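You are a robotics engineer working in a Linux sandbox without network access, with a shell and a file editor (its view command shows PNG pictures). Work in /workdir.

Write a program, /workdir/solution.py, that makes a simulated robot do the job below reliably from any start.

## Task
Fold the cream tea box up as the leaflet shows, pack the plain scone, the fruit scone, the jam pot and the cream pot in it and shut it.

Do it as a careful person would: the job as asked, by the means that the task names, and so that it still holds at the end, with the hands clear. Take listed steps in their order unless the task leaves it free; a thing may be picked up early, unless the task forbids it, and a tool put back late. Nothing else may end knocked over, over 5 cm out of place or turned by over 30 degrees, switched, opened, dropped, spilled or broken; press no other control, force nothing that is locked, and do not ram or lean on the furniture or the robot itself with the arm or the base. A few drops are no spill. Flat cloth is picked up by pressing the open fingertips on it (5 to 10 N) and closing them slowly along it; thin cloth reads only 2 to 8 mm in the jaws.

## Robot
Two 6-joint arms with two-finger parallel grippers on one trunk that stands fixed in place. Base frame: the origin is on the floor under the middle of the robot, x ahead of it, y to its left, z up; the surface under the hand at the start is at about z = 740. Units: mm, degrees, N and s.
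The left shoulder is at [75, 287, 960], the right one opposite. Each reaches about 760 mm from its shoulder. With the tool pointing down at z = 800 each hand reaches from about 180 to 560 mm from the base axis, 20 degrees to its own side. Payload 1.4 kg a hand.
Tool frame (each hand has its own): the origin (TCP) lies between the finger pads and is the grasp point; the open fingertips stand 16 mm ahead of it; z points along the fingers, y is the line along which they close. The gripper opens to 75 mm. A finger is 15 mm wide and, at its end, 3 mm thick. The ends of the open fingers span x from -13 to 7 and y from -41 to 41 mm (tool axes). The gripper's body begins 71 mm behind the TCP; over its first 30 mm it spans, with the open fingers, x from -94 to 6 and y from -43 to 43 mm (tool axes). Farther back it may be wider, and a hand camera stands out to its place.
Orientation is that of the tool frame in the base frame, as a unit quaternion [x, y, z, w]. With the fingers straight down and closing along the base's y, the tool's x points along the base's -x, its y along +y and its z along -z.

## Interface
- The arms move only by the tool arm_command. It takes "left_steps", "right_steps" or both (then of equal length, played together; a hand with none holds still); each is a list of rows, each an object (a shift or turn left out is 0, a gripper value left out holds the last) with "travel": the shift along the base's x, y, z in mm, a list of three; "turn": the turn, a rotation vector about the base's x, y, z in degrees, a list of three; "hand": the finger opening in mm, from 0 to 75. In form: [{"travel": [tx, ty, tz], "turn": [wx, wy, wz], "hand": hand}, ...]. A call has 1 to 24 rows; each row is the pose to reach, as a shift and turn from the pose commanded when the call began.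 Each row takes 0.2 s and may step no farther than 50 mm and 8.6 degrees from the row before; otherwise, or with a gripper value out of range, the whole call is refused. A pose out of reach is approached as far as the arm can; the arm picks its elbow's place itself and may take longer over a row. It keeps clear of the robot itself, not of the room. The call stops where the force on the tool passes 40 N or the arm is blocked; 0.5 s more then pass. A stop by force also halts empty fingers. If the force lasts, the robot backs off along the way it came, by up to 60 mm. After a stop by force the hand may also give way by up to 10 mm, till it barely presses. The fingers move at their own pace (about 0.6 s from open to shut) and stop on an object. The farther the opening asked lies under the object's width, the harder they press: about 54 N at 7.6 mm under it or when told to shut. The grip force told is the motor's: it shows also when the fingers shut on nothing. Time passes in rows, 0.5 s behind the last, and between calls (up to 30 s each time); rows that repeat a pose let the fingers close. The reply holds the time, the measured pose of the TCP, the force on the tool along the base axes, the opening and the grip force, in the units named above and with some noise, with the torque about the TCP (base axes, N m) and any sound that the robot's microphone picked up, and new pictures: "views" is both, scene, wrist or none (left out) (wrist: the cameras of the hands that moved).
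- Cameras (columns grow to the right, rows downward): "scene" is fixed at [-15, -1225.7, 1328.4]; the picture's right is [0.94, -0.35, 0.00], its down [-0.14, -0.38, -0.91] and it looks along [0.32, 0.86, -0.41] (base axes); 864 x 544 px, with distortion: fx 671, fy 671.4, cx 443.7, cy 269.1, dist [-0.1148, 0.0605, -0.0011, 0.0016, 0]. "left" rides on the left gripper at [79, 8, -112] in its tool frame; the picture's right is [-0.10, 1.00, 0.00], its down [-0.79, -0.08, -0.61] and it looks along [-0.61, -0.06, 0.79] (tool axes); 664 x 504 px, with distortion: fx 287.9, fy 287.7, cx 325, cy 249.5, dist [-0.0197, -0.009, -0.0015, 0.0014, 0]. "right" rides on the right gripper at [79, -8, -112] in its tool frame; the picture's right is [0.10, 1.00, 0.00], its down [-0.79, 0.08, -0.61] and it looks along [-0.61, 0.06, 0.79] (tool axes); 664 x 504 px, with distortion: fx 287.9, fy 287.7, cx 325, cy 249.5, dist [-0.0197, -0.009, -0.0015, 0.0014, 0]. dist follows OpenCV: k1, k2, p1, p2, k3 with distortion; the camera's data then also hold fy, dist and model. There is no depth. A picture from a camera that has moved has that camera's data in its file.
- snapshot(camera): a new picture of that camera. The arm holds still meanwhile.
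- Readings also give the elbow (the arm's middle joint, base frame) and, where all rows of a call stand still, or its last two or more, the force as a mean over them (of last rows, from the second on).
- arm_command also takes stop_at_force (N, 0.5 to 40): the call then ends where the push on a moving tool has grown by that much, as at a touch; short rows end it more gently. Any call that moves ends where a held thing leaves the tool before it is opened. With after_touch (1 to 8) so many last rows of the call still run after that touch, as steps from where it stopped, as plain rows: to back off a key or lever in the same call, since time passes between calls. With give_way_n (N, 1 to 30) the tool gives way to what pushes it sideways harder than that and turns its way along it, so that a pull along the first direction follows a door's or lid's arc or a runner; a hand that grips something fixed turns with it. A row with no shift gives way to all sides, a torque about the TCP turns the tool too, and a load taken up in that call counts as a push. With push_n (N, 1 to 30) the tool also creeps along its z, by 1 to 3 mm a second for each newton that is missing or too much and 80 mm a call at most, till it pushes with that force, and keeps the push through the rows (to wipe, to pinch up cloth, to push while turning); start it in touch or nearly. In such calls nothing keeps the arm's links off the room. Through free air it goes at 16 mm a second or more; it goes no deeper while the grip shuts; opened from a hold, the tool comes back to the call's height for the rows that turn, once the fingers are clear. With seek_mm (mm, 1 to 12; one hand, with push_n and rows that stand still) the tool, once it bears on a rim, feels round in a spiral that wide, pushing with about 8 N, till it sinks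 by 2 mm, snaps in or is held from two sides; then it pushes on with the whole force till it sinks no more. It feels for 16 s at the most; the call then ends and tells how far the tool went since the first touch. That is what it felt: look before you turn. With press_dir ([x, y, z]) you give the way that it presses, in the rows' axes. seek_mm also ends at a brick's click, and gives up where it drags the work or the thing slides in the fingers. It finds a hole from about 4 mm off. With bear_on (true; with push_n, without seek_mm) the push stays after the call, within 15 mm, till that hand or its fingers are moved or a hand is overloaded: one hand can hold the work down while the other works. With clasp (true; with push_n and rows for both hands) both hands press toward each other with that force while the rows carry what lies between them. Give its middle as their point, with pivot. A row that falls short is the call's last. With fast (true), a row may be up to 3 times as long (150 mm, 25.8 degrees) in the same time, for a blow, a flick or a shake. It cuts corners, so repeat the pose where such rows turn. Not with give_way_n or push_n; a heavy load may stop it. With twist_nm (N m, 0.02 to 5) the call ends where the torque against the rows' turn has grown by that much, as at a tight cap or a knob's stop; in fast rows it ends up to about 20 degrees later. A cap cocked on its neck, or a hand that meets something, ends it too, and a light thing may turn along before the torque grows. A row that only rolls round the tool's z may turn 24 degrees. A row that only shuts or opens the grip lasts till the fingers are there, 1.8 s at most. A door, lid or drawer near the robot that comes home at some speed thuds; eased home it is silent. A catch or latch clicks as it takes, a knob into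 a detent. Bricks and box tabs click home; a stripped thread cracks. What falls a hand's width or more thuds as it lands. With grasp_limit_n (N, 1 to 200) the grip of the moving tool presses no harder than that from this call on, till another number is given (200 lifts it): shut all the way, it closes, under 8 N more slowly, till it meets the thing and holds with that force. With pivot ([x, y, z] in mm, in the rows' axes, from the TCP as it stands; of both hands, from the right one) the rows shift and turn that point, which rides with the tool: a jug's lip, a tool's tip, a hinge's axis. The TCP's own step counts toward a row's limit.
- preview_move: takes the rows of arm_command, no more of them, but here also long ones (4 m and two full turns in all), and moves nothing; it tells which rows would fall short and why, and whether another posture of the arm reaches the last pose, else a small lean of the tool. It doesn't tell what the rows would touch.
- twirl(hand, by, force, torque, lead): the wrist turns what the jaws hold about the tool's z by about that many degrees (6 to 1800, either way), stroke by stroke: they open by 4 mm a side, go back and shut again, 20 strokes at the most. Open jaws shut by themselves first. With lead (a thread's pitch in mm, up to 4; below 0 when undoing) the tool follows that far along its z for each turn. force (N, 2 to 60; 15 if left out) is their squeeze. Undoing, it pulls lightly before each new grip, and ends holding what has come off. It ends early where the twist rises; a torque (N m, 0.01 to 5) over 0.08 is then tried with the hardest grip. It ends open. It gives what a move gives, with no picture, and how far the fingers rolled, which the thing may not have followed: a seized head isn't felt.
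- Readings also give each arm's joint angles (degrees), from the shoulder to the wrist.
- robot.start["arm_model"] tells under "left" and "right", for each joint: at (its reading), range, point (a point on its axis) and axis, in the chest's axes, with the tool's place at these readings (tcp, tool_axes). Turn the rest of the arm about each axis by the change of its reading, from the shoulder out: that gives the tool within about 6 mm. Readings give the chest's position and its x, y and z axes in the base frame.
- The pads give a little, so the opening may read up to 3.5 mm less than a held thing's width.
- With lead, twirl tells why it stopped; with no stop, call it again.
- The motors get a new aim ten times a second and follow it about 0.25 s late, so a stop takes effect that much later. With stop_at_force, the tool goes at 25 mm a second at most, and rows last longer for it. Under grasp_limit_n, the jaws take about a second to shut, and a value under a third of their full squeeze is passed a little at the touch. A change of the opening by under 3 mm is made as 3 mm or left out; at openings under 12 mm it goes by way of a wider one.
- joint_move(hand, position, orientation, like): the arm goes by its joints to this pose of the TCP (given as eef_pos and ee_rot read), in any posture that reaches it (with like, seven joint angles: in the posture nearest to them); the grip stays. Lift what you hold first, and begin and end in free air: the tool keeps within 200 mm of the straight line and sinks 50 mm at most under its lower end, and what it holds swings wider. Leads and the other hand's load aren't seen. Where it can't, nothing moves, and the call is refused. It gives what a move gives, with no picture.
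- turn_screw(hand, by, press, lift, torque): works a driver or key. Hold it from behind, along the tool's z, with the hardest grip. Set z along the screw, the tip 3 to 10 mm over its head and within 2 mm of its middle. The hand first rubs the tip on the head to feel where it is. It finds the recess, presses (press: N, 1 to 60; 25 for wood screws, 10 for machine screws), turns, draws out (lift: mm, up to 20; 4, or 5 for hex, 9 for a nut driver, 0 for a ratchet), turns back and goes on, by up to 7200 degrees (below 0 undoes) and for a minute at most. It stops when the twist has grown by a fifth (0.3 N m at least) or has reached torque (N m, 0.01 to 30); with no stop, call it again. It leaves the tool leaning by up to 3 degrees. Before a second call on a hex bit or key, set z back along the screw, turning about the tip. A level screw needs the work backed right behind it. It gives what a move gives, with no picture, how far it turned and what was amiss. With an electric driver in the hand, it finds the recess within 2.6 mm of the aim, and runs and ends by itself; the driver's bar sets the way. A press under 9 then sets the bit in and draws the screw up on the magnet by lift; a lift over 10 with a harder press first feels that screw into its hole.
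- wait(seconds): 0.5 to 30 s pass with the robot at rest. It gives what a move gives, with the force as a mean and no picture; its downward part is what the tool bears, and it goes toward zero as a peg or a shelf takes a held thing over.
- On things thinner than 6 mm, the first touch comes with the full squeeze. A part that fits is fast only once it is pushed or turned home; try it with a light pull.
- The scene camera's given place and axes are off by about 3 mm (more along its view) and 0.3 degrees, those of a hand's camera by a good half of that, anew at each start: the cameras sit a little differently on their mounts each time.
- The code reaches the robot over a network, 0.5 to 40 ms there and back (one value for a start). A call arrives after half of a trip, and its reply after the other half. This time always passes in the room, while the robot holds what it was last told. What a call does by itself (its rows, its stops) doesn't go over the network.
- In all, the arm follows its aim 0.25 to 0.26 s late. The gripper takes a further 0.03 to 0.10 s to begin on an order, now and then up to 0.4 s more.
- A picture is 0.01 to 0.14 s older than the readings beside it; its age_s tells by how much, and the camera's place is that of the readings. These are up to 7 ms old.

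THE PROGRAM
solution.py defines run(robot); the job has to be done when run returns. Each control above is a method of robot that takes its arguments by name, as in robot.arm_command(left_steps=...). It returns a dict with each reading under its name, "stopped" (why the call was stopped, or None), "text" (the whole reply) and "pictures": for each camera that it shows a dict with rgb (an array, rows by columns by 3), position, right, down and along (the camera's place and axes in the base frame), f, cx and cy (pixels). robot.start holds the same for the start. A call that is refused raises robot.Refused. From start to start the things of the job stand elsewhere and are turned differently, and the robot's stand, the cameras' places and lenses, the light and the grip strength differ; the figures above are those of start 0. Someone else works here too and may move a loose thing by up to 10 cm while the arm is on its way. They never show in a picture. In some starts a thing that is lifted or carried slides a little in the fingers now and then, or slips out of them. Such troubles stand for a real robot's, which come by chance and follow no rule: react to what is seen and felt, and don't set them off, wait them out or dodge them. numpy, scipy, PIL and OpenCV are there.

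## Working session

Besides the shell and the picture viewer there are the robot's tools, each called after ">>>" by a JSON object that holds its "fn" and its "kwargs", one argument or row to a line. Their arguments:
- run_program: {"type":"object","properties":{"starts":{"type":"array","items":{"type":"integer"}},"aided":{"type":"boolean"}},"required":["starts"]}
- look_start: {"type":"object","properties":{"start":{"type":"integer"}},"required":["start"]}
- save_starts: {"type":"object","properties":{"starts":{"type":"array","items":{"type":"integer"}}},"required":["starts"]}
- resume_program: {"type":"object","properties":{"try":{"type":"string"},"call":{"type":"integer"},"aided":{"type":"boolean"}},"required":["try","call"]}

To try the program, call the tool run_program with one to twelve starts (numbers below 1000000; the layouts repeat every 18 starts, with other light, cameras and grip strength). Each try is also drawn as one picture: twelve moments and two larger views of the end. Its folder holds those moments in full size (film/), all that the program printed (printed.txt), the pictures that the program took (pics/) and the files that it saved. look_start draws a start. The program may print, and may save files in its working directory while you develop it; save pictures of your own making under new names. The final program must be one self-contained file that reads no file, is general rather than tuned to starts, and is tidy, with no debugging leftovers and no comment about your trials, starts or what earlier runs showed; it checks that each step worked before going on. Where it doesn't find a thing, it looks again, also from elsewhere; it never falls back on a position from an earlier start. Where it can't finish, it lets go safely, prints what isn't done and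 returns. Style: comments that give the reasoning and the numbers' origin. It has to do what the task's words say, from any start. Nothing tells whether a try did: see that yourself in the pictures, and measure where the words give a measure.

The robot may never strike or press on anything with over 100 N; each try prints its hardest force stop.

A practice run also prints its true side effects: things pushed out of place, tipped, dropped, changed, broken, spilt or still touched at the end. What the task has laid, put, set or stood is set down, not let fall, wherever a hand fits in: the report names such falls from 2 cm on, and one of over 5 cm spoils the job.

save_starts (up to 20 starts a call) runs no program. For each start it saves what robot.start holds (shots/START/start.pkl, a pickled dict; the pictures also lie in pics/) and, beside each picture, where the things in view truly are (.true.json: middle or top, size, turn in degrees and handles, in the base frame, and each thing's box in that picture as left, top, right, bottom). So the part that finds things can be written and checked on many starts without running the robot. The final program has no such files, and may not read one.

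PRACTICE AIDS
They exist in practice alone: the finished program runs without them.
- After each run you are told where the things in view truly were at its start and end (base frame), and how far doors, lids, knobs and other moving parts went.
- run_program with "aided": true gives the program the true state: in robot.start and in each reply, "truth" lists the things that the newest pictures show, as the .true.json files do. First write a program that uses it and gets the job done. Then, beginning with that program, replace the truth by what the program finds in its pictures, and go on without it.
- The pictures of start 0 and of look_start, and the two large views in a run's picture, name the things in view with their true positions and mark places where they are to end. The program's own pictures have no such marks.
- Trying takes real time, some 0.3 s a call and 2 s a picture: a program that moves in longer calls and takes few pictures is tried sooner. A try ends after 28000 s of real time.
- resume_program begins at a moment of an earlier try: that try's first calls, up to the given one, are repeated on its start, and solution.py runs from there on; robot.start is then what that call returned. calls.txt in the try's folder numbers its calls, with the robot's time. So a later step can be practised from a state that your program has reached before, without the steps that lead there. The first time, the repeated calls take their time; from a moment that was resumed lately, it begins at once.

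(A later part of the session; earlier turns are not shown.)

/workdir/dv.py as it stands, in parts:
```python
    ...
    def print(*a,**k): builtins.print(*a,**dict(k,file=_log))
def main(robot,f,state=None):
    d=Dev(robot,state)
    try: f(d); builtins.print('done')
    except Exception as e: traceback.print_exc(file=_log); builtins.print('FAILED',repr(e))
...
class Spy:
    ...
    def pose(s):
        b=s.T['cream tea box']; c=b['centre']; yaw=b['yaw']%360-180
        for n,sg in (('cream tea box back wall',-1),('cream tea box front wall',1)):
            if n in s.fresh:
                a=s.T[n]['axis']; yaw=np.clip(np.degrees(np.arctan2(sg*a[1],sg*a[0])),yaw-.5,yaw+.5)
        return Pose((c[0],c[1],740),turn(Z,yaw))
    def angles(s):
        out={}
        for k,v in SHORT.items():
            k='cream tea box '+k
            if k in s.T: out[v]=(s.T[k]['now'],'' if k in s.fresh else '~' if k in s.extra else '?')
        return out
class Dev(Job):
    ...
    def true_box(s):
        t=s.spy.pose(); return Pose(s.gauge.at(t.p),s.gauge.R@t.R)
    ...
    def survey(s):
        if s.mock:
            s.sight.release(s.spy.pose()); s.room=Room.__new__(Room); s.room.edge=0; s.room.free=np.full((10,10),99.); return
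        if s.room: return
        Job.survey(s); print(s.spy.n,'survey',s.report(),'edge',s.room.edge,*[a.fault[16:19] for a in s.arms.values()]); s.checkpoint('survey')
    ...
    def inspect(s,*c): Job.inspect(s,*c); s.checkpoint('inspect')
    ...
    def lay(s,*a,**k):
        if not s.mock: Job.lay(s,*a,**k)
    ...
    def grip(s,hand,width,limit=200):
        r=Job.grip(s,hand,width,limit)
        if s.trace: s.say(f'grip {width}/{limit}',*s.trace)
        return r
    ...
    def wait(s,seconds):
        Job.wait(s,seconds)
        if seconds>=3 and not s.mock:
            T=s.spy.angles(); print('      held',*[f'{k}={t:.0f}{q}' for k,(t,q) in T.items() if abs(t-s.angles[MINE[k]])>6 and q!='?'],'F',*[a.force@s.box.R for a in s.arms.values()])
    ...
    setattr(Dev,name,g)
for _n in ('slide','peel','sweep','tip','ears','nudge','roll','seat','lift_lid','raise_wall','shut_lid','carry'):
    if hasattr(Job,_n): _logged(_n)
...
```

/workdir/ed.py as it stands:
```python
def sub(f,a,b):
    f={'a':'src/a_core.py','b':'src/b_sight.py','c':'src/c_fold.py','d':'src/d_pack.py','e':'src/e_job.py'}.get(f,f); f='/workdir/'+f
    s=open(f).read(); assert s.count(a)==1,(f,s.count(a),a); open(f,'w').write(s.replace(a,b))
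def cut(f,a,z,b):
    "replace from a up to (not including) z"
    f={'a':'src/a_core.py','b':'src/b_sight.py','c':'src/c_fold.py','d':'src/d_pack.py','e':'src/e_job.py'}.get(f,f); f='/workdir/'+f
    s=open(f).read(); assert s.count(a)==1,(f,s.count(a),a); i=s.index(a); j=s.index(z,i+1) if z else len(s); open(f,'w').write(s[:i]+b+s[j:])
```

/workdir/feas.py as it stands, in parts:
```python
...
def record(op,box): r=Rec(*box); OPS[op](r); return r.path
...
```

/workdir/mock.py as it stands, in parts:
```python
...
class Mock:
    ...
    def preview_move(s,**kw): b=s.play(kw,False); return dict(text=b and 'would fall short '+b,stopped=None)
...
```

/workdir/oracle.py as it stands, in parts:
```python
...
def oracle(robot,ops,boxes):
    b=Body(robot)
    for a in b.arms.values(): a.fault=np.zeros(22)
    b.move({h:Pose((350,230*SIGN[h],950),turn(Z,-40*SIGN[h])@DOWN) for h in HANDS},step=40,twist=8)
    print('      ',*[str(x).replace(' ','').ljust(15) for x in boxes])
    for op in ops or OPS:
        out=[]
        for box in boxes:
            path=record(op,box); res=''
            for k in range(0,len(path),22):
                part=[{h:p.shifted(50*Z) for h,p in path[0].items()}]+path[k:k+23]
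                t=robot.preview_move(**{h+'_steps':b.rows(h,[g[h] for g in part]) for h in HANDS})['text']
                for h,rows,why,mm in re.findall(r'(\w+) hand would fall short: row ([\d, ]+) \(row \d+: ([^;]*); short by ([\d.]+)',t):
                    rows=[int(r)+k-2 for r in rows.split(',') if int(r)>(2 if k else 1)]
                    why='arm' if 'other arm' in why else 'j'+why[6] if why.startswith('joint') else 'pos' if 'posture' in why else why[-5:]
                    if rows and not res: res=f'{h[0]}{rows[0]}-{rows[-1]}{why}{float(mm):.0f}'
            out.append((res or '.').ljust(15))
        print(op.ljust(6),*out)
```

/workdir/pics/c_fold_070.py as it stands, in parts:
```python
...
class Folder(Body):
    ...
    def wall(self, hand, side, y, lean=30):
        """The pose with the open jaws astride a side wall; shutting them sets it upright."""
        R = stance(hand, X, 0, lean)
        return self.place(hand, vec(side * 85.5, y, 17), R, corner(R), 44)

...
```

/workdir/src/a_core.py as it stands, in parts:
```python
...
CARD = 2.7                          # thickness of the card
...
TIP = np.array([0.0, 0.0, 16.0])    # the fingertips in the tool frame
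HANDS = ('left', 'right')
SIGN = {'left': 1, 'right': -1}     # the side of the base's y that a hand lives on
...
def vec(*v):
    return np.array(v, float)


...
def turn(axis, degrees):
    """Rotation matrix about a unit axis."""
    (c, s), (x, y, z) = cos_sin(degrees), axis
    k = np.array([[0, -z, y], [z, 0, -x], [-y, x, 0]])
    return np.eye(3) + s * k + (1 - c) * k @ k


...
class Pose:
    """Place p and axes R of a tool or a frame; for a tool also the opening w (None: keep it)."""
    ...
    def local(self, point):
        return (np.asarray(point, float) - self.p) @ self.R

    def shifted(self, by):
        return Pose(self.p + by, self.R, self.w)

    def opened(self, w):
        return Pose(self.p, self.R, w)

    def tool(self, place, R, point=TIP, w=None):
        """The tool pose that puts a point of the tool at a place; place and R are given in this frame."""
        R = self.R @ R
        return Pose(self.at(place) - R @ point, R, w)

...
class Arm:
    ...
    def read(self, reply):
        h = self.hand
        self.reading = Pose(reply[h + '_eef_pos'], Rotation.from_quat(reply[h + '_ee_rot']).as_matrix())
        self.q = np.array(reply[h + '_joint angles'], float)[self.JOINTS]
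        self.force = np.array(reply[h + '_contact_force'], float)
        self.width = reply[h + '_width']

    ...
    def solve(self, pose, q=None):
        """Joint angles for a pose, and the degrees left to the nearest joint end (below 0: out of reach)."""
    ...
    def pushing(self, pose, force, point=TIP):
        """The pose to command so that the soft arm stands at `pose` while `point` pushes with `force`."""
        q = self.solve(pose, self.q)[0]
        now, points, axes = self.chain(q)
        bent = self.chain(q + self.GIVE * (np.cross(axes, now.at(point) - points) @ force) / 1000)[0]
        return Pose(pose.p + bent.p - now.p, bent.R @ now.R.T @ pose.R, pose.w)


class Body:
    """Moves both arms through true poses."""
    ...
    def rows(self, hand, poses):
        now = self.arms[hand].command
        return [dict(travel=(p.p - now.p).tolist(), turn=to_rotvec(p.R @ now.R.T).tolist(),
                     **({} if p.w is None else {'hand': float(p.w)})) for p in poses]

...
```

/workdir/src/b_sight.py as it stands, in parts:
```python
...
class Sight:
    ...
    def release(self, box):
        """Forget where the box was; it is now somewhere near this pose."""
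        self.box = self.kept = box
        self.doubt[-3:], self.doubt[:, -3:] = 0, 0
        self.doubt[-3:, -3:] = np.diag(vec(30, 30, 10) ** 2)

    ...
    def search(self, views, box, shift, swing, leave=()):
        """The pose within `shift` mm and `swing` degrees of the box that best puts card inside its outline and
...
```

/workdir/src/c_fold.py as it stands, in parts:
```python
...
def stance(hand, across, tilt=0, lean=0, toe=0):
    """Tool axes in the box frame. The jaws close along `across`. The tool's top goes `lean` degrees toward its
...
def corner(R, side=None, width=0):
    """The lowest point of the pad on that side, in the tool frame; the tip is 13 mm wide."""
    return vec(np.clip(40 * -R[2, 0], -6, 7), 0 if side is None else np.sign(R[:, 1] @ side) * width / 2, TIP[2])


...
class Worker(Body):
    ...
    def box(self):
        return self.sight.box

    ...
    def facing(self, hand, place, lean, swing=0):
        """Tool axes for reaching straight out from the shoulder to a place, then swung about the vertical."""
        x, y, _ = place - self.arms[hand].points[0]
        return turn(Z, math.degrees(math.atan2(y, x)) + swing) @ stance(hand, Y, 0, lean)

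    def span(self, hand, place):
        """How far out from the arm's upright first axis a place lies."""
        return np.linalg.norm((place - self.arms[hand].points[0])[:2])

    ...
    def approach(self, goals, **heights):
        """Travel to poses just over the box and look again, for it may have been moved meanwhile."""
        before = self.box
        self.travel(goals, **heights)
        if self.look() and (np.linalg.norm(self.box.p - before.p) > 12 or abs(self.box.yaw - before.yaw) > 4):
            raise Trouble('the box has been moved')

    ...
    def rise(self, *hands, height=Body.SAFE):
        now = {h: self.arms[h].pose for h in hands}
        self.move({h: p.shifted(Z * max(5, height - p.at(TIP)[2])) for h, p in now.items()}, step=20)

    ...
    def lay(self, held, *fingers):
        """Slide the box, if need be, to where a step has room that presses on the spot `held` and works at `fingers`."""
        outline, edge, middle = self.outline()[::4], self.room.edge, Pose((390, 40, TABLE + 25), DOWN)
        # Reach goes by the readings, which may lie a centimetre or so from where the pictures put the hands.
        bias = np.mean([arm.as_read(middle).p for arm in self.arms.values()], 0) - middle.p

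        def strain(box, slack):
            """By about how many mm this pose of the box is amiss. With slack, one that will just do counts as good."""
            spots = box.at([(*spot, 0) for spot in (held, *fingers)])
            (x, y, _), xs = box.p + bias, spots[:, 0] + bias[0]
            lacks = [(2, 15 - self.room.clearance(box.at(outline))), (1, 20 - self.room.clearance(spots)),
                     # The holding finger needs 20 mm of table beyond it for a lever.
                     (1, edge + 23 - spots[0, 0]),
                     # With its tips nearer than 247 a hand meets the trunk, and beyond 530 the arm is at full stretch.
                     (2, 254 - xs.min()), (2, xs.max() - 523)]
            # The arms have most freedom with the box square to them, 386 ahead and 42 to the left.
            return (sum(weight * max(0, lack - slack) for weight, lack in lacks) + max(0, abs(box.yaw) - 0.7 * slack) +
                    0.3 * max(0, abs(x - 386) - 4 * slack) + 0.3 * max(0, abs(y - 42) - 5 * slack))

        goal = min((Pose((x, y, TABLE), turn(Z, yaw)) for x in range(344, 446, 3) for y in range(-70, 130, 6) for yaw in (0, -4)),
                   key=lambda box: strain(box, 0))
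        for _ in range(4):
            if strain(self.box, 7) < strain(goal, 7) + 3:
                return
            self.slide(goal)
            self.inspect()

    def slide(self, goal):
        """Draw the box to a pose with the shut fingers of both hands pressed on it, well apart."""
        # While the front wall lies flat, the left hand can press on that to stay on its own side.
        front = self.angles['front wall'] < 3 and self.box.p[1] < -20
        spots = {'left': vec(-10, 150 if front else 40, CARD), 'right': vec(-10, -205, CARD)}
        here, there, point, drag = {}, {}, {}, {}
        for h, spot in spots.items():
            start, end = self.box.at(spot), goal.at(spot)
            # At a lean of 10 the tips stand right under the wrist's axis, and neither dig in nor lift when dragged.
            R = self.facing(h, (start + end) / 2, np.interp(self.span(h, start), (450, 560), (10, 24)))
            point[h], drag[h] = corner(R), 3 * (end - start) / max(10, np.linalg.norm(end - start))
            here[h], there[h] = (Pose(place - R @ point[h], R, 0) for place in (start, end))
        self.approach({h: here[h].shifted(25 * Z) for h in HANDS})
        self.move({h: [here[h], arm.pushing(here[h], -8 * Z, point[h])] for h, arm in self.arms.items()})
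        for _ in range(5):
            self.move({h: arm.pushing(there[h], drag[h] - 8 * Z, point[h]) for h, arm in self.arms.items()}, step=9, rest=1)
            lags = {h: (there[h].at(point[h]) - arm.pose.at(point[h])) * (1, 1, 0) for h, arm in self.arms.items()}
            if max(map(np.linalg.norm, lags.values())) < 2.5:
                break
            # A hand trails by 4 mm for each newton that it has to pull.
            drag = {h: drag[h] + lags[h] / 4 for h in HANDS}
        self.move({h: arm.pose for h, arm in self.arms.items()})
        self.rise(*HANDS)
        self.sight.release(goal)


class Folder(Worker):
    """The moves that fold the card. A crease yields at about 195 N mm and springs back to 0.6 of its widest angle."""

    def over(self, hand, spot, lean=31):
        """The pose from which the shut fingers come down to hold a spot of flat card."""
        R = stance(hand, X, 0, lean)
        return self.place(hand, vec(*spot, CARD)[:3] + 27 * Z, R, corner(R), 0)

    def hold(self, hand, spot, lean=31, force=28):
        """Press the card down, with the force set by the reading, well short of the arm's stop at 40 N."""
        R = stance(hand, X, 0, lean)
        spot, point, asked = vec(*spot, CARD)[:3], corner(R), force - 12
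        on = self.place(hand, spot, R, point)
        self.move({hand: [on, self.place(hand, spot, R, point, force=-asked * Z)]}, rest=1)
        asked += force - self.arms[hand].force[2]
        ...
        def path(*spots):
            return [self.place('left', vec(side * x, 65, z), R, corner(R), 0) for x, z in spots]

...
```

```bash
cd /workdir; python3 - <<'E'
exec(open('/workdir/ed.py').read())
sub('c',"""            self.slide(goal)
            self.inspect()
""","""            if self.angles['far side'] > 70:
                self.haul(goal)
            else:
                self.slide(goal)
            self.sight.release(goal)
            self.inspect()
""")
sub('c',"        for _ in range(4):\n            if strain(","        for _ in range(5):\n            if strain(")
cut('c',"    def slide(","class Folder(",'''    def slide(self, goal):
        """Draw the flat blank toward a pose with the shut fingers of both hands pressed on it."""
        # The table rubs all over a pressed panel, so the blank turns best when held by the small panels at its ends.
        flap = self.box.at((0, -308, 0))[0] > max(self.room.edge + 30, 265)
        spots = {'left': vec(0, 133, CARD), 'right': vec(0, -308 if flap else -110, CARD)}
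        paths = {}
        for h, arm in self.arms.items():
            start = self.box.at(spots[h])
            way = goal.at(spots[h]) - start
            # At a lean of 10 the tips stand right under the wrist's axis, and neither dig in nor lift when dragged.
            R = self.facing(h, start + way / 2, np.interp(self.span(h, start), (450, 560), (10, 24)))
            on = Pose(start - R @ corner(R), R, 0)
            # The card slides under half the pressing force, and the fingers creep on it by a quarter of their way.
            drag = 3.5 * way / max(6, np.linalg.norm(way))
            paths[h] = [on, arm.pushing(on, -7 * Z, corner(R)), arm.pushing(on.shifted(1.25 * way), drag - 7 * Z, corner(R))]
        self.approach({h: path[0].shifted(25 * Z) for h, path in paths.items()})
        self.move(paths, step=9, rest=2)
        self.move({h: arm.pose for h, arm in self.arms.items()})
        self.rise(*HANDS)

    def astride(self, hand, side, y, lean=30):
        """The pose, in the frame of the box, in which a hand holds a side wall."""
        R = stance(hand, X, 0, lean)
        return Pose(vec(side * 85.5, y, 17) - R @ corner(R), R)

    def haul(self, goal):
        """Take the box to a pose by a side wall."""
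        hold = self.astride('left', -1 if self.angles['near side'] > 70 else 1, 40)

        def at(box, off=0):
            return box.tool(hold.p - off * hold.R[:, 2], hold.R, np.zeros(3))

        self.approach({'left': at(self.box, 45).opened(44)})
        self.move({'left': at(self.box)}, rest=1)
        self.grip('left', 0, 30)
        self.move({'left': at(goal).shifted(Z)}, rest=2)
        self.grip('left', 44)
        self.move({'left': at(goal, 40)}, step=20)
        self.rise('left')


''')
sub('dv.py',"for _n in ('slide',","for _n in ('slide','haul',")
s=open('/workdir/oracle.py').read()
s=s.replace("if rows and not res: res=","if rows: res+=")
s+='''
def probe(robot,op,box,row):
    b=Body(robot)
    for a in b.arms.values(): a.fault=np.zeros(22); a.read(robot.wait(seconds=.5)); a.command=a.reading
    g=record(op,box)[row]; print(op,box,row,*[f'{h}{p.p} q{b.arms[h].solve(p)[0]}' for h,p in g.items()])
    def ok(g):
        part=[{h:p.shifted(30*Z+SIGN[h]*60*Y) for h,p in g.items()},g]
        t=robot.preview_move(**{h+'_steps':b.rows(h,[k[h] for k in part]) for h in HANDS})['text']
        m=re.search(r'(\\w+) hand would fall short: row ([\\d, ]+) \\(row \\d+: ([^;]*); short by ([\\d.]+)',t)
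        return '.' if not m else f'{m[1][0]}{m[2]}{m[3][-3:]}{float(m[4]):.0f}'
    print('  base',ok(g))
    for h in HANDS: print('  ',h,*[f'{n}{d:+d}:'+ok({**g,h:g[h].shifted(d*v)}) for n,v in zip('xyz',(X,Y,Z)) for d in(-25,25)])
'''
open('/workdir/oracle.py','w').write(s)
E
cat > solution.py <<'E'
def run(robot):
    exec(open('/workdir/oracle.py').read(),globals())
    def f(d):
        d.survey(); x0=d.spy.pose().p[0]
        mv=d.move
        def move(goals,**k):
            mv(goals,**k)
            if sys._getframe(1).f_code.co_name=='slide' and 'rest' in k:
                t=d.true_box(); print('    ',*[f'{h[0]}{t.local(a.pose.at(TIP))} F{a.force}' for h,a in d.arms.items()],t.p[:2],round(t.yaw,1))
        d.move=move
        d.lay((96,40),(-132,-35))
        d.slide(Pose(d.box.p+(-10,0,0),turn(Z,2)@d.box.R)); d.inspect()
        d.slide(Pose(d.box.p+(10,0,0),d.box.R)); d.inspect()
        if x0<345:
            oracle(robot,['peel','tipFW','earsB'],[(365,40,0),(375,40,4),(380,60,0),(380,80,0),(380,100,0)])
            probe(robot,'peel',(380,80,-4),19); probe(robot,'earsB',(380,80,-4),3)
    main(robot,f)
E
```

```text
(no output)
```

>>> {"fn": "run_program", "kwargs": {
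  "starts": [110,115],
  "aided": true
}}

```text
start 110: the program ran to its end; ended at 48 s after 46 calls; force stops 0; side effects: none; picture: runs/083_start110/film.png
truly, at the start (base frame, mm): cream tea box middle [458.0, 111.0, 741.0], turned 142.0 degrees; plain scone middle [541.0, 491.0, 760.0], turned 151.0 degrees; cream tea box inside top [457.0, 109.0, 743.0], turned 142.0 degrees; fruit scone middle [620.0, 447.0, 760.0], turned -169.0 degrees; jam pot middle [561.0, -283.0, 760.0], turned 177.0 degrees; cream pot middle [555.0, -373.0, 759.0], turned 177.0 degrees; cream tea box right side middle [374.0, 175.0, 741.0], turned to 0.0 degrees (shut 90.0, open 0.0); cream tea box right front ear middle [443.0, 264.0, 741.0], turned to 0.0 degrees (shut 90.0, open 0.0); cream tea box right back ear middle [307.0, 88.0, 741.0], turned to 0.0 degrees (shut 90.0, open 0.0); cream tea box front wall middle [525.0, 198.0, 741.0], turned to -0.0 degrees (shut 90.0, open 0.0); cream tea box wall top middle [541.0, 218.0, 741.0], turned to -0.0 degrees (shut 90.0, open 0.0); cream tea box back wall middle [390.0, 23.0, 741.0], turned to -0.0 degrees (shut 90.0, open 0.0); cream tea box inner wall middle [556.0, 237.0, 741.0], turned to 0.0 degrees (shut 90.0, open 0.0); cream tea box right lid wing middle [247.0, -4.0, 741.0], turned to 0.0 degrees (shut 90.0, open 0.0); cream tea box left side middle [541.0, 46.0, 741.0], turned to 0.0 degrees (shut 90.0, open 0.0); cream tea box lid middle [325.0, -60.0, 741.0], turned to -0.0 degrees (shut 90.0, open 0.0)
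truly, at the end (base frame, mm): cream tea box middle [402.0, 56.0, 742.0], turned 175.0 degrees; plain scone middle [541.0, 491.0, 760.0], turned 151.0 degrees; cream tea box inside top [402.0, 54.0, 743.0], turned 175.0 degrees; fruit scone middle [620.0, 447.0, 760.0], turned -169.0 degrees; jam pot middle [561.0, -283.0, 760.0], turned 177.0 degrees; cream pot middle [555.0, -373.0, 759.0], turned 177.0 degrees; cream tea box right front ear middle [306.0, 177.0, 742.0], turned to 0.0 degrees (shut 90.0, open 0.0); cream tea box lid middle [384.0, -160.0, 742.0], turned to -0.0 degrees (shut 90.0, open 0.0); cream tea box front wall middle [411.0, 166.0, 742.0], turned to -0.1 degrees (shut 90.0, open 0.0); cream tea box right lid wing middle [288.0, -155.0, 742.0], turned to 0.0 degrees (shut 90.0, open 0.0); cream tea box back wall middle [393.0, -55.0, 742.0], turned to 0.0 degrees (shut 90.0, open 0.0); cream tea box right side middle [297.0, 64.0, 742.0], turned to 0.3 degrees (shut 90.0, open 0.0); cream tea box right back ear middle [288.0, -45.0, 742.0], turned to 0.2 degrees (shut 90.0, open 0.0); cream tea box wall top middle [413.0, 191.0, 741.0], turned to 0.1 degrees (shut 90.0, open 0.0); cream tea box inner wall middle [415.0, 216.0, 742.0], turned to 0.1 degrees (shut 90.0, open 0.0); cream tea box left lid wing middle [480.0, -170.0, 742.0], turned to 0.4 degrees (shut 90.0, open 0.0)
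truly, parts that move: cream tea box right side turns from 90 (shut) to 0 (open) degrees: 0 at the start, 0 to 0.3 on the way, 0.3 at the end; cream tea box right front ear turns from 90 (shut) to 0 (open) degrees: 0 at the start, 0 to 0 on the way, 0 at the end; cream tea box right back ear turns from 90 (shut) to 0 (open) degrees: 0 at the start, 0 to 0.2 on the way, 0.2 at the end; cream tea box front wall turns from 90 (shut) to 0 (open) degrees: -0 at the start, -0.1 to -0 on the way, -0.1 at the end; cream tea box wall top turns from 90 (shut) to 0 (open) degrees: -0 at the start, -0 to 0.8 on the way, 0.1 at the end; cream tea box back wall turns from 90 (shut) to 0 (open) degrees: -0 at the start, -0 to -0 on the way, 0 at the end; cream tea box inner wall turns from 90 (shut) to 0 (open) degrees: 0 at the start, 0 to 0.1 on the way, 0.1 at the end; cream tea box right lid wing turns from 90 (shut) to 0 (open) degrees: 0 at the start, 0 to 0 on the way, 0 at the end
done

start 115: the program ran to its end; ended at 50 s after 101 calls; force stops 0; side effects: none; picture: runs/083_start115/film.png
truly, at the start (base frame, mm): cream tea box middle [340.0, 103.0, 741.0], turned 167.0 degrees; plain scone middle [405.0, 417.0, 760.0], turned -111.0 degrees; cream tea box inside top [340.0, 102.0, 743.0], turned 167.0 degrees; fruit scone middle [437.0, 501.0, 760.0], turned -71.0 degrees; jam pot middle [389.0, -357.0, 760.0], turned -66.0 degrees; cream pot middle [472.0, -321.0, 759.0], turned -66.0 degrees; cream tea box lid middle [290.0, -107.0, 741.0], turned to 0.0 degrees (shut 90.0, open 0.0); cream tea box left lid wing middle [383.0, -132.0, 741.0], turned to 0.0 degrees (shut 90.0, open 0.0); cream tea box back wall middle [314.0,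 -5.0, 741.0], turned to -0.0 degrees (shut 90.0, open 0.0); cream tea box lid flap middle [266.0, -205.0, 741.0], turned to 0.0 degrees (shut 90.0, open 0.0); cream tea box left back ear middle [417.0, -28.0, 741.0], turned to 0.0 degrees (shut 90.0, open 0.0); cream tea box right lid wing middle [196.0, -88.0, 741.0], turned to 0.0 degrees (shut 90.0, open 0.0); cream tea box front wall middle [366.0, 211.0, 741.0], turned to -0.0 degrees (shut 90.0, open 0.0); cream tea box wall top middle [372.0, 235.0, 741.0], turned to 0.0 degrees (shut 90.0, open 0.0); cream tea box inner wall middle [378.0, 259.0, 741.0], turned to 0.0 degrees (shut 90.0, open 0.0); cream tea box right front ear middle [264.0, 238.0, 741.0], turned to -0.0 degrees (shut 90.0, open 0.0)
truly, at the end (base frame, mm): cream tea box middle [394.0, 66.0, 742.0], turned 175.0 degrees; plain scone middle [405.0, 417.0, 760.0], turned -111.0 degrees; cream tea box inside top [394.0, 64.0, 743.0], turned 175.0 degrees; fruit scone middle [437.0, 501.0, 760.0], turned -71.0 degrees; jam pot middle [389.0, -357.0, 760.0], turned -66.0 degrees; cream pot middle [472.0, -321.0, 759.0], turned -66.0 degrees; cream tea box front wall middle [404.0, 176.0, 742.0], turned to -0.1 degrees (shut 90.0, open 0.0); cream tea box wall top middle [406.0, 201.0, 742.0], turned to 0.1 degrees (shut 90.0, open 0.0); cream tea box right front ear middle [299.0, 188.0, 742.0], turned to 0.0 degrees (shut 90.0, open 0.0); cream tea box inner wall middle [409.0, 226.0, 742.0], turned to 0.2 degrees (shut 90.0, open 0.0); cream tea box lid flap middle [365.0, -250.0, 742.0], turned to 0.0 degrees (shut 90.0, open 0.0); cream tea box right side middle [289.0, 76.0, 742.0], turned to 0.2 degrees (shut 90.0, open 0.0); cream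 tea box lid middle [374.0, -149.0, 741.0], turned to 0.0 degrees (shut 90.0, open 0.0); cream tea box left front ear middle [509.0, 169.0, 742.0], turned to -0.0 degrees (shut 90.0, open 0.0); cream tea box left lid wing middle [470.0, -161.0, 742.0], turned to 0.1 degrees (shut 90.0, open 0.0); preserves tray middle [430.0, -339.0, 745.0], turned -66.0 degrees
truly, parts that move: cream tea box lid turns from 90 (shut) to 0 (open) degrees: 0 at the start, 0 to 0 on the way, 0 at the end; cream tea box left lid wing turns from 90 (shut) to 0 (open) degrees: 0 at the start, 0 to 0.1 on the way, 0.1 at the end; cream tea box back wall turns from 90 (shut) to 0 (open) degrees: -0 at the start, -0 to -0 on the way, 0 at the end; cream tea box lid flap turns from 90 (shut) to 0 (open) degrees: 0 at the start, 0 to 0 on the way, 0 at the end; cream tea box left back ear turns from 90 (shut) to 0 (open) degrees: 0 at the start, 0 to 0.2 on the way, 0.2 at the end; cream tea box right lid wing turns from 90 (shut) to 0 (open) degrees: 0 at the start, 0 to 0.1 on the way, 0.1 at the end; cream tea box front wall turns from 90 (shut) to 0 (open) degrees: -0 at the start, -0.1 to -0 on the way, -0.1 at the end; cream tea box wall top turns from 90 (shut) to 0 (open) degrees: 0 at the start, 0 to 0.4 on the way, 0.1 at the end
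done
```

```bash
cd /workdir; for s in 110 115; do echo "== $s"; grep -v "approach\|preview_move" runs/083_start$s/log.txt | sed 's/  */ /g; s/\[ /[/g' | cut -c1-190 | head -48; done
```

```text
== 110
12 survey box[441.6 114.8] -36.9 err[0. 0.] -0.0 edge 288 [0.2 -1.3 2.8] [-0.1 -0.1 1. ]
12 12s SLIDE [377. 56.]
 l[-25.7 115.2 4. ] F[7.2 -0.1 13.7] r[10.1 -118.4 2.6] F[-2.3 6.7 12.2] [377.4 58.9] -5.6
24 28s inspect [86 86] box[377.3 58.9] -5.3 err[0.9 0.1] 0.3
24 28s SLIDE [367. 59.]
 l[0.1 131.3 2.5] F[6.2 -2.3 12.1] r[6.2 -307.2 3.4] F[-0.1 0.8 11.6] [372.4 58.8] -4.4
35 38s inspect [89 83] box[374. 59.5] -4.7 err[1.6 0.8] -0.3
35 38s SLIDE [384. 59.]
 l[11.9 134. 3.5] F[-4.2 2. 8.1] r[8.6 -307.9 4. ] F[-3.9 -1.1 6. ] [385.3 59. ] -3.8
46 48s inspect [89 84] box[386.7 59.4] -4.2 err[0.3 0.4] -0.4 LW=3/0
== 115
12 survey box[330.4 104.5] -13.2 err[0. 0.] 0.0 edge 0 [0.6 1. -2.8] [-1.3 2.4 -1. ]
12 11s SLIDE [377. 68.]
 l[6.8 127. 3. ] F[-3.3 2.8 11.7] r[24.8 -115.6 2.1] F[-4.1 0.5 5.6] [377.5 67.6] -6.2
23 24s inspect [86 82] box[376.3 67.3] -5.6 err[-1.1 -0.5] 0.5
23 24s SLIDE [366. 67.]
 l[-2.4 130. 2. ] F[6.9 0.2 14.3] r[5.1 -307.6 3. ] F[-0.2 1.6 8.3] [376.5 67.6] -5.6
34 34s inspect [87 80] box[374.8 68. ] -5.3 err[-1.7 0.2] 0.3
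34 34s SLIDE [385. 68.]
 l[5.8 133.2 3.5] F[-2.5 0. 12.1] r[9.4 -306.7 2.9] F[-6.3 -0.8 7.3] [384.5 67.6] -5.0
45 43s inspect [76 73] box[383.1 68.4] -4.7 err[-1.4 0.6] 0.3 RS=-3/0
 (365,40,0) (375,40,4) (380,60,0) (380,80,0) (380,100,0) 
peel r34-36arm26 . r33-36arm10 r33-36arm12 r20-20arm7r33-36arm14
tipFW r9-11arm13 r9-10arm11 r9-11arm15 r9-11arm16 r9-11arm16 
earsB r13-16arm4 r14-16arm17 r14-16arm16 r14-16arm15 r14-16pos9 
peel (380, 80, -4) 19 left[479.1 92.6 760. ] q[20.7 50.3 84.6 35.3 60.4 -70.7] right[307.8 41.1 847.8] q[55.6 23.7 108.5 24.2 82. -53.6]
 base .
 left x-25:. x+25:. y-25:. y+25:. z-25:. z+25:.
 right x-25:. x+25:. y-25:. y+25:. z-25:. z+25:.
earsB (380, 80, -4) 3 left[360.6 153.9 742.4] q[20.2 34.4 119.3 22.7 64.7 -71.3] right[500. -21.9 815.3] q[26.9 57.2 58.2 51.3 61.3 -54.3]
 base .
 left x-25:. x+25:. y-25:. y+25:. z-25:. z+25:.
 right x-25:. x+25:. y-25:. y+25:. z-25:. z+25:.
```

```bash
cd /workdir; ls; wc -l src/*.py; cat dv.py; cat solution.py; cat ed.py; cat lg.py
```

```text
__pycache__
coll.py
dev.py
dev2.py
dv.py
ed.py
feas.py
kin.py
lg.py
mock.py
ops.py
oracle.py
pics
runs
sheet.py
shots
solution.py
src
start0
vd.py
vis.py
  310 src/a_core.py
  443 src/b_sight.py
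  510 src/c_fold.py
  139 src/d_pack.py
  162 src/e_job.py
 1564 total
# development wrapper: logging, comparison with the truth, checkpoints for resume
import sys,pickle,glob,os,copy,time,traceback
for _f in sorted(glob.glob('/workdir/src/*.py')): exec(compile(open(_f).read().replace('\ndef run(','\ndef real_run('),_f,'exec'))
import builtins
if 'MOCK' not in globals():
    _log=open('log.txt','w',buffering=1)
    def print(*a,**k): builtins.print(*a,**dict(k,file=_log))
def main(robot,f,state=None):
    d=Dev(robot,state)
    try: f(d); builtins.print('done')
    except Exception as e: traceback.print_exc(file=_log); builtins.print('FAILED',repr(e))
np.set_printoptions(suppress=True,linewidth=200,precision=1)
SHORT={'right side':'RS','left side':'LS','right front ear':'RFE','left front ear':'LFE','right back ear':'RBE','left back ear':'LBE','front wall':'FW','wall top':'WT','inner wall':'IW','back wall':'BW','lid':'LID','lid flap':'FL','right lid wing':'RW','left lid wing':'LW'}
MINE={v:k.replace('right','near').replace('left','far').replace('lid ','') for k,v in SHORT.items()}
class Spy:
    "wraps the robot, keeps the truth"
    def __init__(s,robot):
        s.r=robot; s.start=dict(robot.start); s.Refused=robot.Refused; s.T={}; s.n=0; s.fresh=set(); s.see(s.start); s.last=s.start
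        if 'arm_model' not in s.start: s.start['arm_model']=pickle.load(open('/workdir/shots/0/start.pkl','rb'))['arm_model']
    def see(s,r):
        if r.get('truth') is not None and 'clock' in r:
            s.fresh={t['name'] for t in r['truth']}; s.T.update({t['name']:t for t in r['truth']}); s.derive()
        s.clock=r.get('clock',getattr(s,'clock',0))
    def derive(s):
        N='cream tea box '; s.extra=set()
        if N[:-1] not in s.fresh: return
        loc=lambda n,k:s.pose().local(s.T[N+n][k])[1:]-(0,1.3)
        put=lambda n,a:(s.T.setdefault(N+n,{'axis':[-1,0,0]}).update(now=a),s.extra.add(N+n))
        hinge=None
        if N+'lid' in s.fresh: hinge=loc('lid','pivot')
        elif N+'lid flap' in s.fresh:
            v=loc('lid flap','pivot')-(-89,0); L=np.linalg.norm(v)
            lid=np.degrees(np.arccos(np.clip((L*L-43.2**2-168**2)/2/43.2/168,-1,1)))
            if N+'back wall' not in s.fresh: put('back wall',np.degrees(np.arctan2(v[1],-v[0])-np.arcsin(168*np.sin(np.radians(lid))/L))%360)
            put('lid',lid)
        if hinge is not None and N+'back wall' not in s.fresh: put('back wall',np.degrees(np.arctan2(hinge[1],-89-hinge[0])))
    extra=()
    def __getattr__(s,k):
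        def f(**kw):
            r=getattr(s.r,k)(**kw); s.n+=1; s.see(r)
            if 'left_eef_pos' in r: s.last=r
            ex=[l for l in r['text'].split('\n') if l and not l.startswith(('left_','right_','chest','clock','every row','left joints','right joints','pic'))]
            if ex and k!='snapshot': print('   !',s.n,k,str(ex)[:200])
            return r
        return f
    def pose(s):
        b=s.T['cream tea box']; c=b['centre']; yaw=b['yaw']%360-180
        for n,sg in (('cream tea box back wall',-1),('cream tea box front wall',1)):
            if n in s.fresh:
                a=s.T[n]['axis']; yaw=np.clip(np.degrees(np.arctan2(sg*a[1],sg*a[0])),yaw-.5,yaw+.5)
        return Pose((c[0],c[1],740),turn(Z,yaw))
    def angles(s):
        out={}
        for k,v in SHORT.items():
            k='cream tea box '+k
            if k in s.T: out[v]=(s.T[k]['now'],'' if k in s.fresh else '~' if k in s.extra else '?')
        return out
class Dev(Job):
    SAVE=('sight','room','clicks','gauge','notes')
    def __init__(s,robot,state=None):
        Job.__init__(s,Spy(robot)); s.spy=s.robot; s.mock=type(robot).__name__=='Mock'; s.gauge=None; s.shown={}; s.notes={}; s.log=[]; s.dir=os.getcwd()
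        if s.mock:
            for a in s.arms.values(): a.fault[:]=0
        if state:
            d=[pickle.load(open(f,'rb')) for f in glob.glob(f'/workdir/runs/{state}/ck_*.pkl')]; d=min(d,key=lambda d:abs(d['clock']-s.spy.clock)); print('resumed',d['tag'],d['clock'],s.spy.clock)
            g=s.sight; g.faults[:]=d['faults']; g.doubt=d['doubt']; g.levers=d['levers']; g.locked=set(d.get('locked',g.locked)); g.box=g.kept=Pose(*d['box']); s.angles.update(d['angles'])
            s.room=Room.__new__(Room); s.room.__dict__.update(d['room']); s.clicks=d['clicks']; s.gauge=d['gauge'] and Pose(*d['gauge']); s.spy.T={**d['T'],**s.spy.T}; s.spy.n=d['n']; s.notes=d['notes']
            s.__dict__.update(d.get('more',{}))
            for h,a in s.arms.items():
                new=Arm(d['start'],h); a.__dict__.update({k:v for k,v in new.__dict__.items() if k in('home','range','points','axes','tool')}); a.command=Pose(*d['cmd'][h])
            s.spy.start.update(d['start'])
    def state(s):
        g=s.sight; P=lambda p:p and (p.p,p.R)
        return dict(clock=s.spy.clock,n=s.spy.n,faults=g.faults.copy(),doubt=g.doubt.copy(),levers=g.levers,locked=set(g.locked),box=P(g.kept),angles=dict(s.angles),room=s.room and s.room.__dict__,clicks=s.clicks,gauge=P(s.gauge),T=copy.deepcopy(s.spy.T),notes=s.notes,
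                    cmd={h:P(a.command) for h,a in s.arms.items()},start={k:v for k,v in s.spy.start.items() if k not in('pictures','truth')},more={k:getattr(s,k) for k in('packed','seen') if hasattr(s,k)})
    def checkpoint(s,tag):
        if not s.mock: pickle.dump(dict(s.state(),tag=tag),open(f'ck_{s.spy.n:04d}.pkl','wb'))
    def true_box(s):
        t=s.spy.pose(); return Pose(s.gauge.at(t.p),s.gauge.R@t.R)
    def report(s,full=False):
        out=f'box{s.box.p[:2]} {s.box.yaw:.1f}'; T=s.spy.angles()
        if 'cream tea box' in s.spy.T and not s.mock:
            if s.gauge is None: t=s.spy.pose(); R=s.box.R@t.R.T; s.gauge=Pose(s.box.p-R@t.p,R)
            t=s.true_box(); out+=f' err{t.local(s.box.p)[:2]} {s.box.yaw-t.yaw:.1f}'
        for k,n in MINE.items():
            a=s.angles[n]; t,q=T.get(k,(a,'?')); old=s.shown.get(k,(0,0))
            if abs(a-old[0])>2.5 or abs(t-old[1])>2.5 or (abs(a-t)>4 and q!='?') or (full and abs(a)>2): out+=f' {k}={a:.0f}/{t:.0f}{q}'; s.shown[k]=(a,t)
        return out
    def say(s,tag,*hands,point=TIP):
        print(s.spy.n,f'{s.spy.clock:.0f}s',tag,*[f"{h[0].upper()}{s.box.local(s.arms[h].pose.at(point))} F{s.arms[h].force@s.box.R} w{s.arms[h].width}" for h in hands],
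              ' '.join(f'{k}={t:.1f}{q}' for k,(t,q) in s.spy.angles().items() if k in s.watch),('tb'+str(s.box.local(s.true_box().p)[:2])) if s.gauge else '',s.tab() if 'IW' in s.watch else '')
    watch=()
    def shot(s,*cams):
        for c in cams: s.robot.snapshot(camera=c)
    def views(s,cameras=HANDS):
        pics={c:s.robot.snapshot(camera=c)['pictures'][c] for c in cameras}
        s.entry=dict(s.state(),room=None,pics={c:dict(p,rgb=cv2.imencode('.png',np.asarray(p['rgb']))[1]) for c,p in pics.items()},reply={k:v for k,v in s.spy.last.items() if k not in('pictures','truth')},truth=s.spy.angles(),creases=(),caller=sys._getframe(2).f_code.co_name)
        s.entry['n']=s.spy.n; pickle.dump(s.entry,open(f'look_{s.spy.n:04d}.pkl','wb'))
        return [s.sight.view(c,p) for c,p in pics.items()]
    def survey(s):
        if s.mock:
            s.sight.release(s.spy.pose()); s.room=Room.__new__(Room); s.room.edge=0; s.room.free=np.full((10,10),99.); return
        if s.room: return
        Job.survey(s); print(s.spy.n,'survey',s.report(),'edge',s.room.edge,*[a.fault[16:19] for a in s.arms.values()]); s.checkpoint('survey')
    def look(s,*creases,cameras=HANDS):
        if s.mock: return True
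        t=time.time(); views=s.views(cameras); s.entry.update(creases=creases,caller=sys._getframe(1).f_code.co_name); pickle.dump(s.entry,open(f'look_{s.spy.n:04d}.pkl','wb'))
        ok=s.sight.update(views,creases); sh=copy.deepcopy(s.sight).fit(copy.deepcopy(views),(2,),learn=False)
        print(s.spy.n,f'{s.spy.clock:.0f}s','  ',s.entry['caller'],'' if ok else 'FAILED',np.round(np.array(sh)*100).astype(int),s.report())
        if s.trust:
            for k,(t,q) in s.spy.angles().items():
                if q!='?' and abs(s.angles[MINE[k]]-t)>s.trust: print('   OVERRIDE',k); s.angles[MINE[k]]=t
        return ok
    trust=0
    def inspect(s,*c): Job.inspect(s,*c); s.checkpoint('inspect')
    def touch(s,*a): z=Job.touch(s,*a); print('   floor',round(z,1)); return z
    def lay(s,*a,**k):
        if not s.mock: Job.lay(s,*a,**k)
    def place(s,hand,spot,R,point=TIP,width=None,force=None):
        p=Job.place(s,hand,spot,R,point,width,force)
        if force is not None: p.nominal=(s.box.tool(spot,R,point,width),s.box.R@force)
        return p
    def move(s,goals,**kw):
        if s.mock:
            for h,g in goals.items():
                g=g[-1] if isinstance(g,list) else g; n=getattr(g,'nominal',None)
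                s.spy.r.actual[h]=n and (s.arms[h].as_read(n[0]),-n[1]+3*Z)
        r=Job.move(s,goals,**kw)
        if s.trace: s.say('mv',*s.trace)
        return r
    trace=()
    def grip(s,hand,width,limit=200):
        r=Job.grip(s,hand,width,limit)
        if s.trace: s.say(f'grip {width}/{limit}',*s.trace)
        return r
    def tab(s):
        T=s.spy.angles(); a=np.cumsum([T[k][0] for k in('FW','WT','IW')]); v=lambda a:vec(*cos_sin(a))
        return 'tab'+str(vec(89,1.35)+43*v(a[0])+6.7*v(a[1])+44.2*v(a[2]))
    def wait(s,seconds):
        Job.wait(s,seconds)
        if seconds>=3 and not s.mock:
            T=s.spy.angles(); print('      held',*[f'{k}={t:.0f}{q}' for k,(t,q) in T.items() if abs(t-s.angles[MINE[k]])>6 and q!='?'],'F',*[a.force@s.box.R for a in s.arms.values()])
    def item(s,name):
        t=s.spy.T.get(name)
        return None if t is None or s.gauge is None else s.gauge.at(t['centre'])
    def glimpse(s,name,hand):
        f,m=Job.glimpse(s,name,hand); t=s.item(name); T=s.spy.T.get(name,{})
        print(s.spy.n,f'{s.spy.clock:.0f}s  see',name[:5],f if f is None else np.round(f),f'{m:.2f}','' if t is None or f is None else f'err{(f-t)[:2]} z{T["foot_top_z"][0]:.0f}','' if name in s.spy.fresh else 'stale',f'TILT{T["tilt"]}' if T.get('tilt',0)>5 else '')
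        return f,m
    def bear(s,name,poses,**k):
        try: Job.bear(s,name,poses,**k)
        finally:
            a=s.arms[FOOD[name].hand]; t=s.item(name)
            if t is None or np.linalg.norm(t-a.pose.p+(0,0,6))>7 or not s.holds(name): print(s.spy.n,'   bear z',round(a.pose.p[2]-740),'w',a.width,None if t is None else np.round(t-a.pose.p),'tilt',s.spy.T.get(name,{}).get('tilt'),'' if name in s.spy.fresh else 'stale')
def _logged(name):
    f=getattr(Job,name)
    def g(s,*a,**k):
        print(s.spy.n,f'{s.spy.clock:.0f}s',name.upper(),*[np.round(x.p[:2]) if isinstance(x,Pose) else round(x) if isinstance(x,float) else x for x in a if not isinstance(x,(tuple,np.ndarray))])
        r=f(s,*a,**k)
        if name=='roll' and s.mock: s.clicks=2
        return r
    setattr(Dev,name,g)
for _n in ('slide','haul','peel','sweep','tip','ears','nudge','roll','seat','lift_lid','raise_wall','shut_lid','carry'):
    if hasattr(Job,_n): _logged(_n)

STEPS=('survey','fold_sides','fold_front','fold_back_ears','fold_wings','fold_flap','fold_back','pack','shut')
def whole(d,first='survey',last='shut'):
    for n in STEPS[STEPS.index(first):STEPS.index(last)+1]: getattr(d,n)()
    d.shot('scene'); print('END',d.report(True))
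def run(robot):
    exec(open('/workdir/oracle.py').read(),globals())
    def f(d):
        d.survey(); x0=d.spy.pose().p[0]
        mv=d.move
        def move(goals,**k):
            mv(goals,**k)
            if sys._getframe(1).f_code.co_name=='slide' and 'rest' in k:
                t=d.true_box(); print('    ',*[f'{h[0]}{t.local(a.pose.at(TIP))} F{a.force}' for h,a in d.arms.items()],t.p[:2],round(t.yaw,1))
        d.move=move
        d.lay((96,40),(-132,-35))
        d.slide(Pose(d.box.p+(-10,0,0),turn(Z,2)@d.box.R)); d.inspect()
        d.slide(Pose(d.box.p+(10,0,0),d.box.R)); d.inspect()
        if x0<345:
            oracle(robot,['peel','tipFW','earsB'],[(365,40,0),(375,40,4),(380,60,0),(380,80,0),(380,100,0)])
            probe(robot,'peel',(380,80,-4),19); probe(robot,'earsB',(380,80,-4),3)
    main(robot,f)
def sub(f,a,b):
    f={'a':'src/a_core.py','b':'src/b_sight.py','c':'src/c_fold.py','d':'src/d_pack.py','e':'src/e_job.py'}.get(f,f); f='/workdir/'+f
    s=open(f).read(); assert s.count(a)==1,(f,s.count(a),a); open(f,'w').write(s.replace(a,b))
def cut(f,a,z,b):
    "replace from a up to (not including) z"
    f={'a':'src/a_core.py','b':'src/b_sight.py','c':'src/c_fold.py','d':'src/d_pack.py','e':'src/e_job.py'}.get(f,f); f='/workdir/'+f
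    s=open(f).read(); assert s.count(a)==1,(f,s.count(a),a); i=s.index(a); j=s.index(z,i+1) if z else len(s); open(f,'w').write(s[:i]+b+s[j:])
# compact view of a run's log: python3 lg.py 074_start2 [from [to]]
import sys,re,os
lo=int(sys.argv[2]) if len(sys.argv)>2 else 0; hi=int(sys.argv[3]) if len(sys.argv)>3 else 1e9; n=0; out=[]
for l in open(f'/workdir/runs/{sys.argv[1]}/log.txt' if os.path.exists(f'/workdir/runs/{sys.argv[1]}/log.txt') else f'/workdir/runs/{sys.argv[1]}/printed.txt'):
    l=l.strip(); m=re.match(r'!? ?(\d+) ',l)
    if m: n=int(m.group(1))
    if not l or l.startswith(('....','File','~~','^^')) or not lo<=n<=hi or re.search(r"\['stops so far[^']*'\]",l): continue
    if ' approach ' in l and 'FAILED' not in l and not re.search(r'=',l): continue
    l=re.sub(r'^(\d+) \d+s +',r'\1 ',l); l=re.sub(r'\s+',' ',l).replace('[ ','[').replace('inspect','i').replace('approach','a').replace('. ',' ').replace('.]',']')
    l=re.sub(r'box\[(\d+)\.?\d? (-?\d+)\.?\d?\]',r'(\1,\2)',l); l=re.sub(r' err\[.*?\] \S+','',l); l=l.replace('hand out of reach, aed as far as the arm can','OOR').replace(' (1 is at the shoulder)','').replace('arm_command ','')
    l=re.sub(r"'stops so far[^']*', ",'',l); l=re.sub(r' \(the readings are.*| ?; the commanded pose.*|; another posture.*','',l); l=l.replace('the force on the tool passed its limit at','FORCE').replace('preview_move','pv').replace(' hand would fall short','').replace('the arm would meet the other arm','OTHER').replace("the arm can't take that pose from this posture",'POSTURE'); l=re.sub(r'\(row \d+: ','(',l); l=l.replace('short by ','')
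    if out and l.startswith('!') and re.sub(r'^! \d+','',l)==re.sub(r'^! \d+','',out[-1]): continue
    if l.startswith(('Traceback','self.','raise ','d.')): continue
    if l.startswith('held'): l=re.sub(r' F \[.*','',l)
    out.append(l[:190])
print(' | '.join(out))
```

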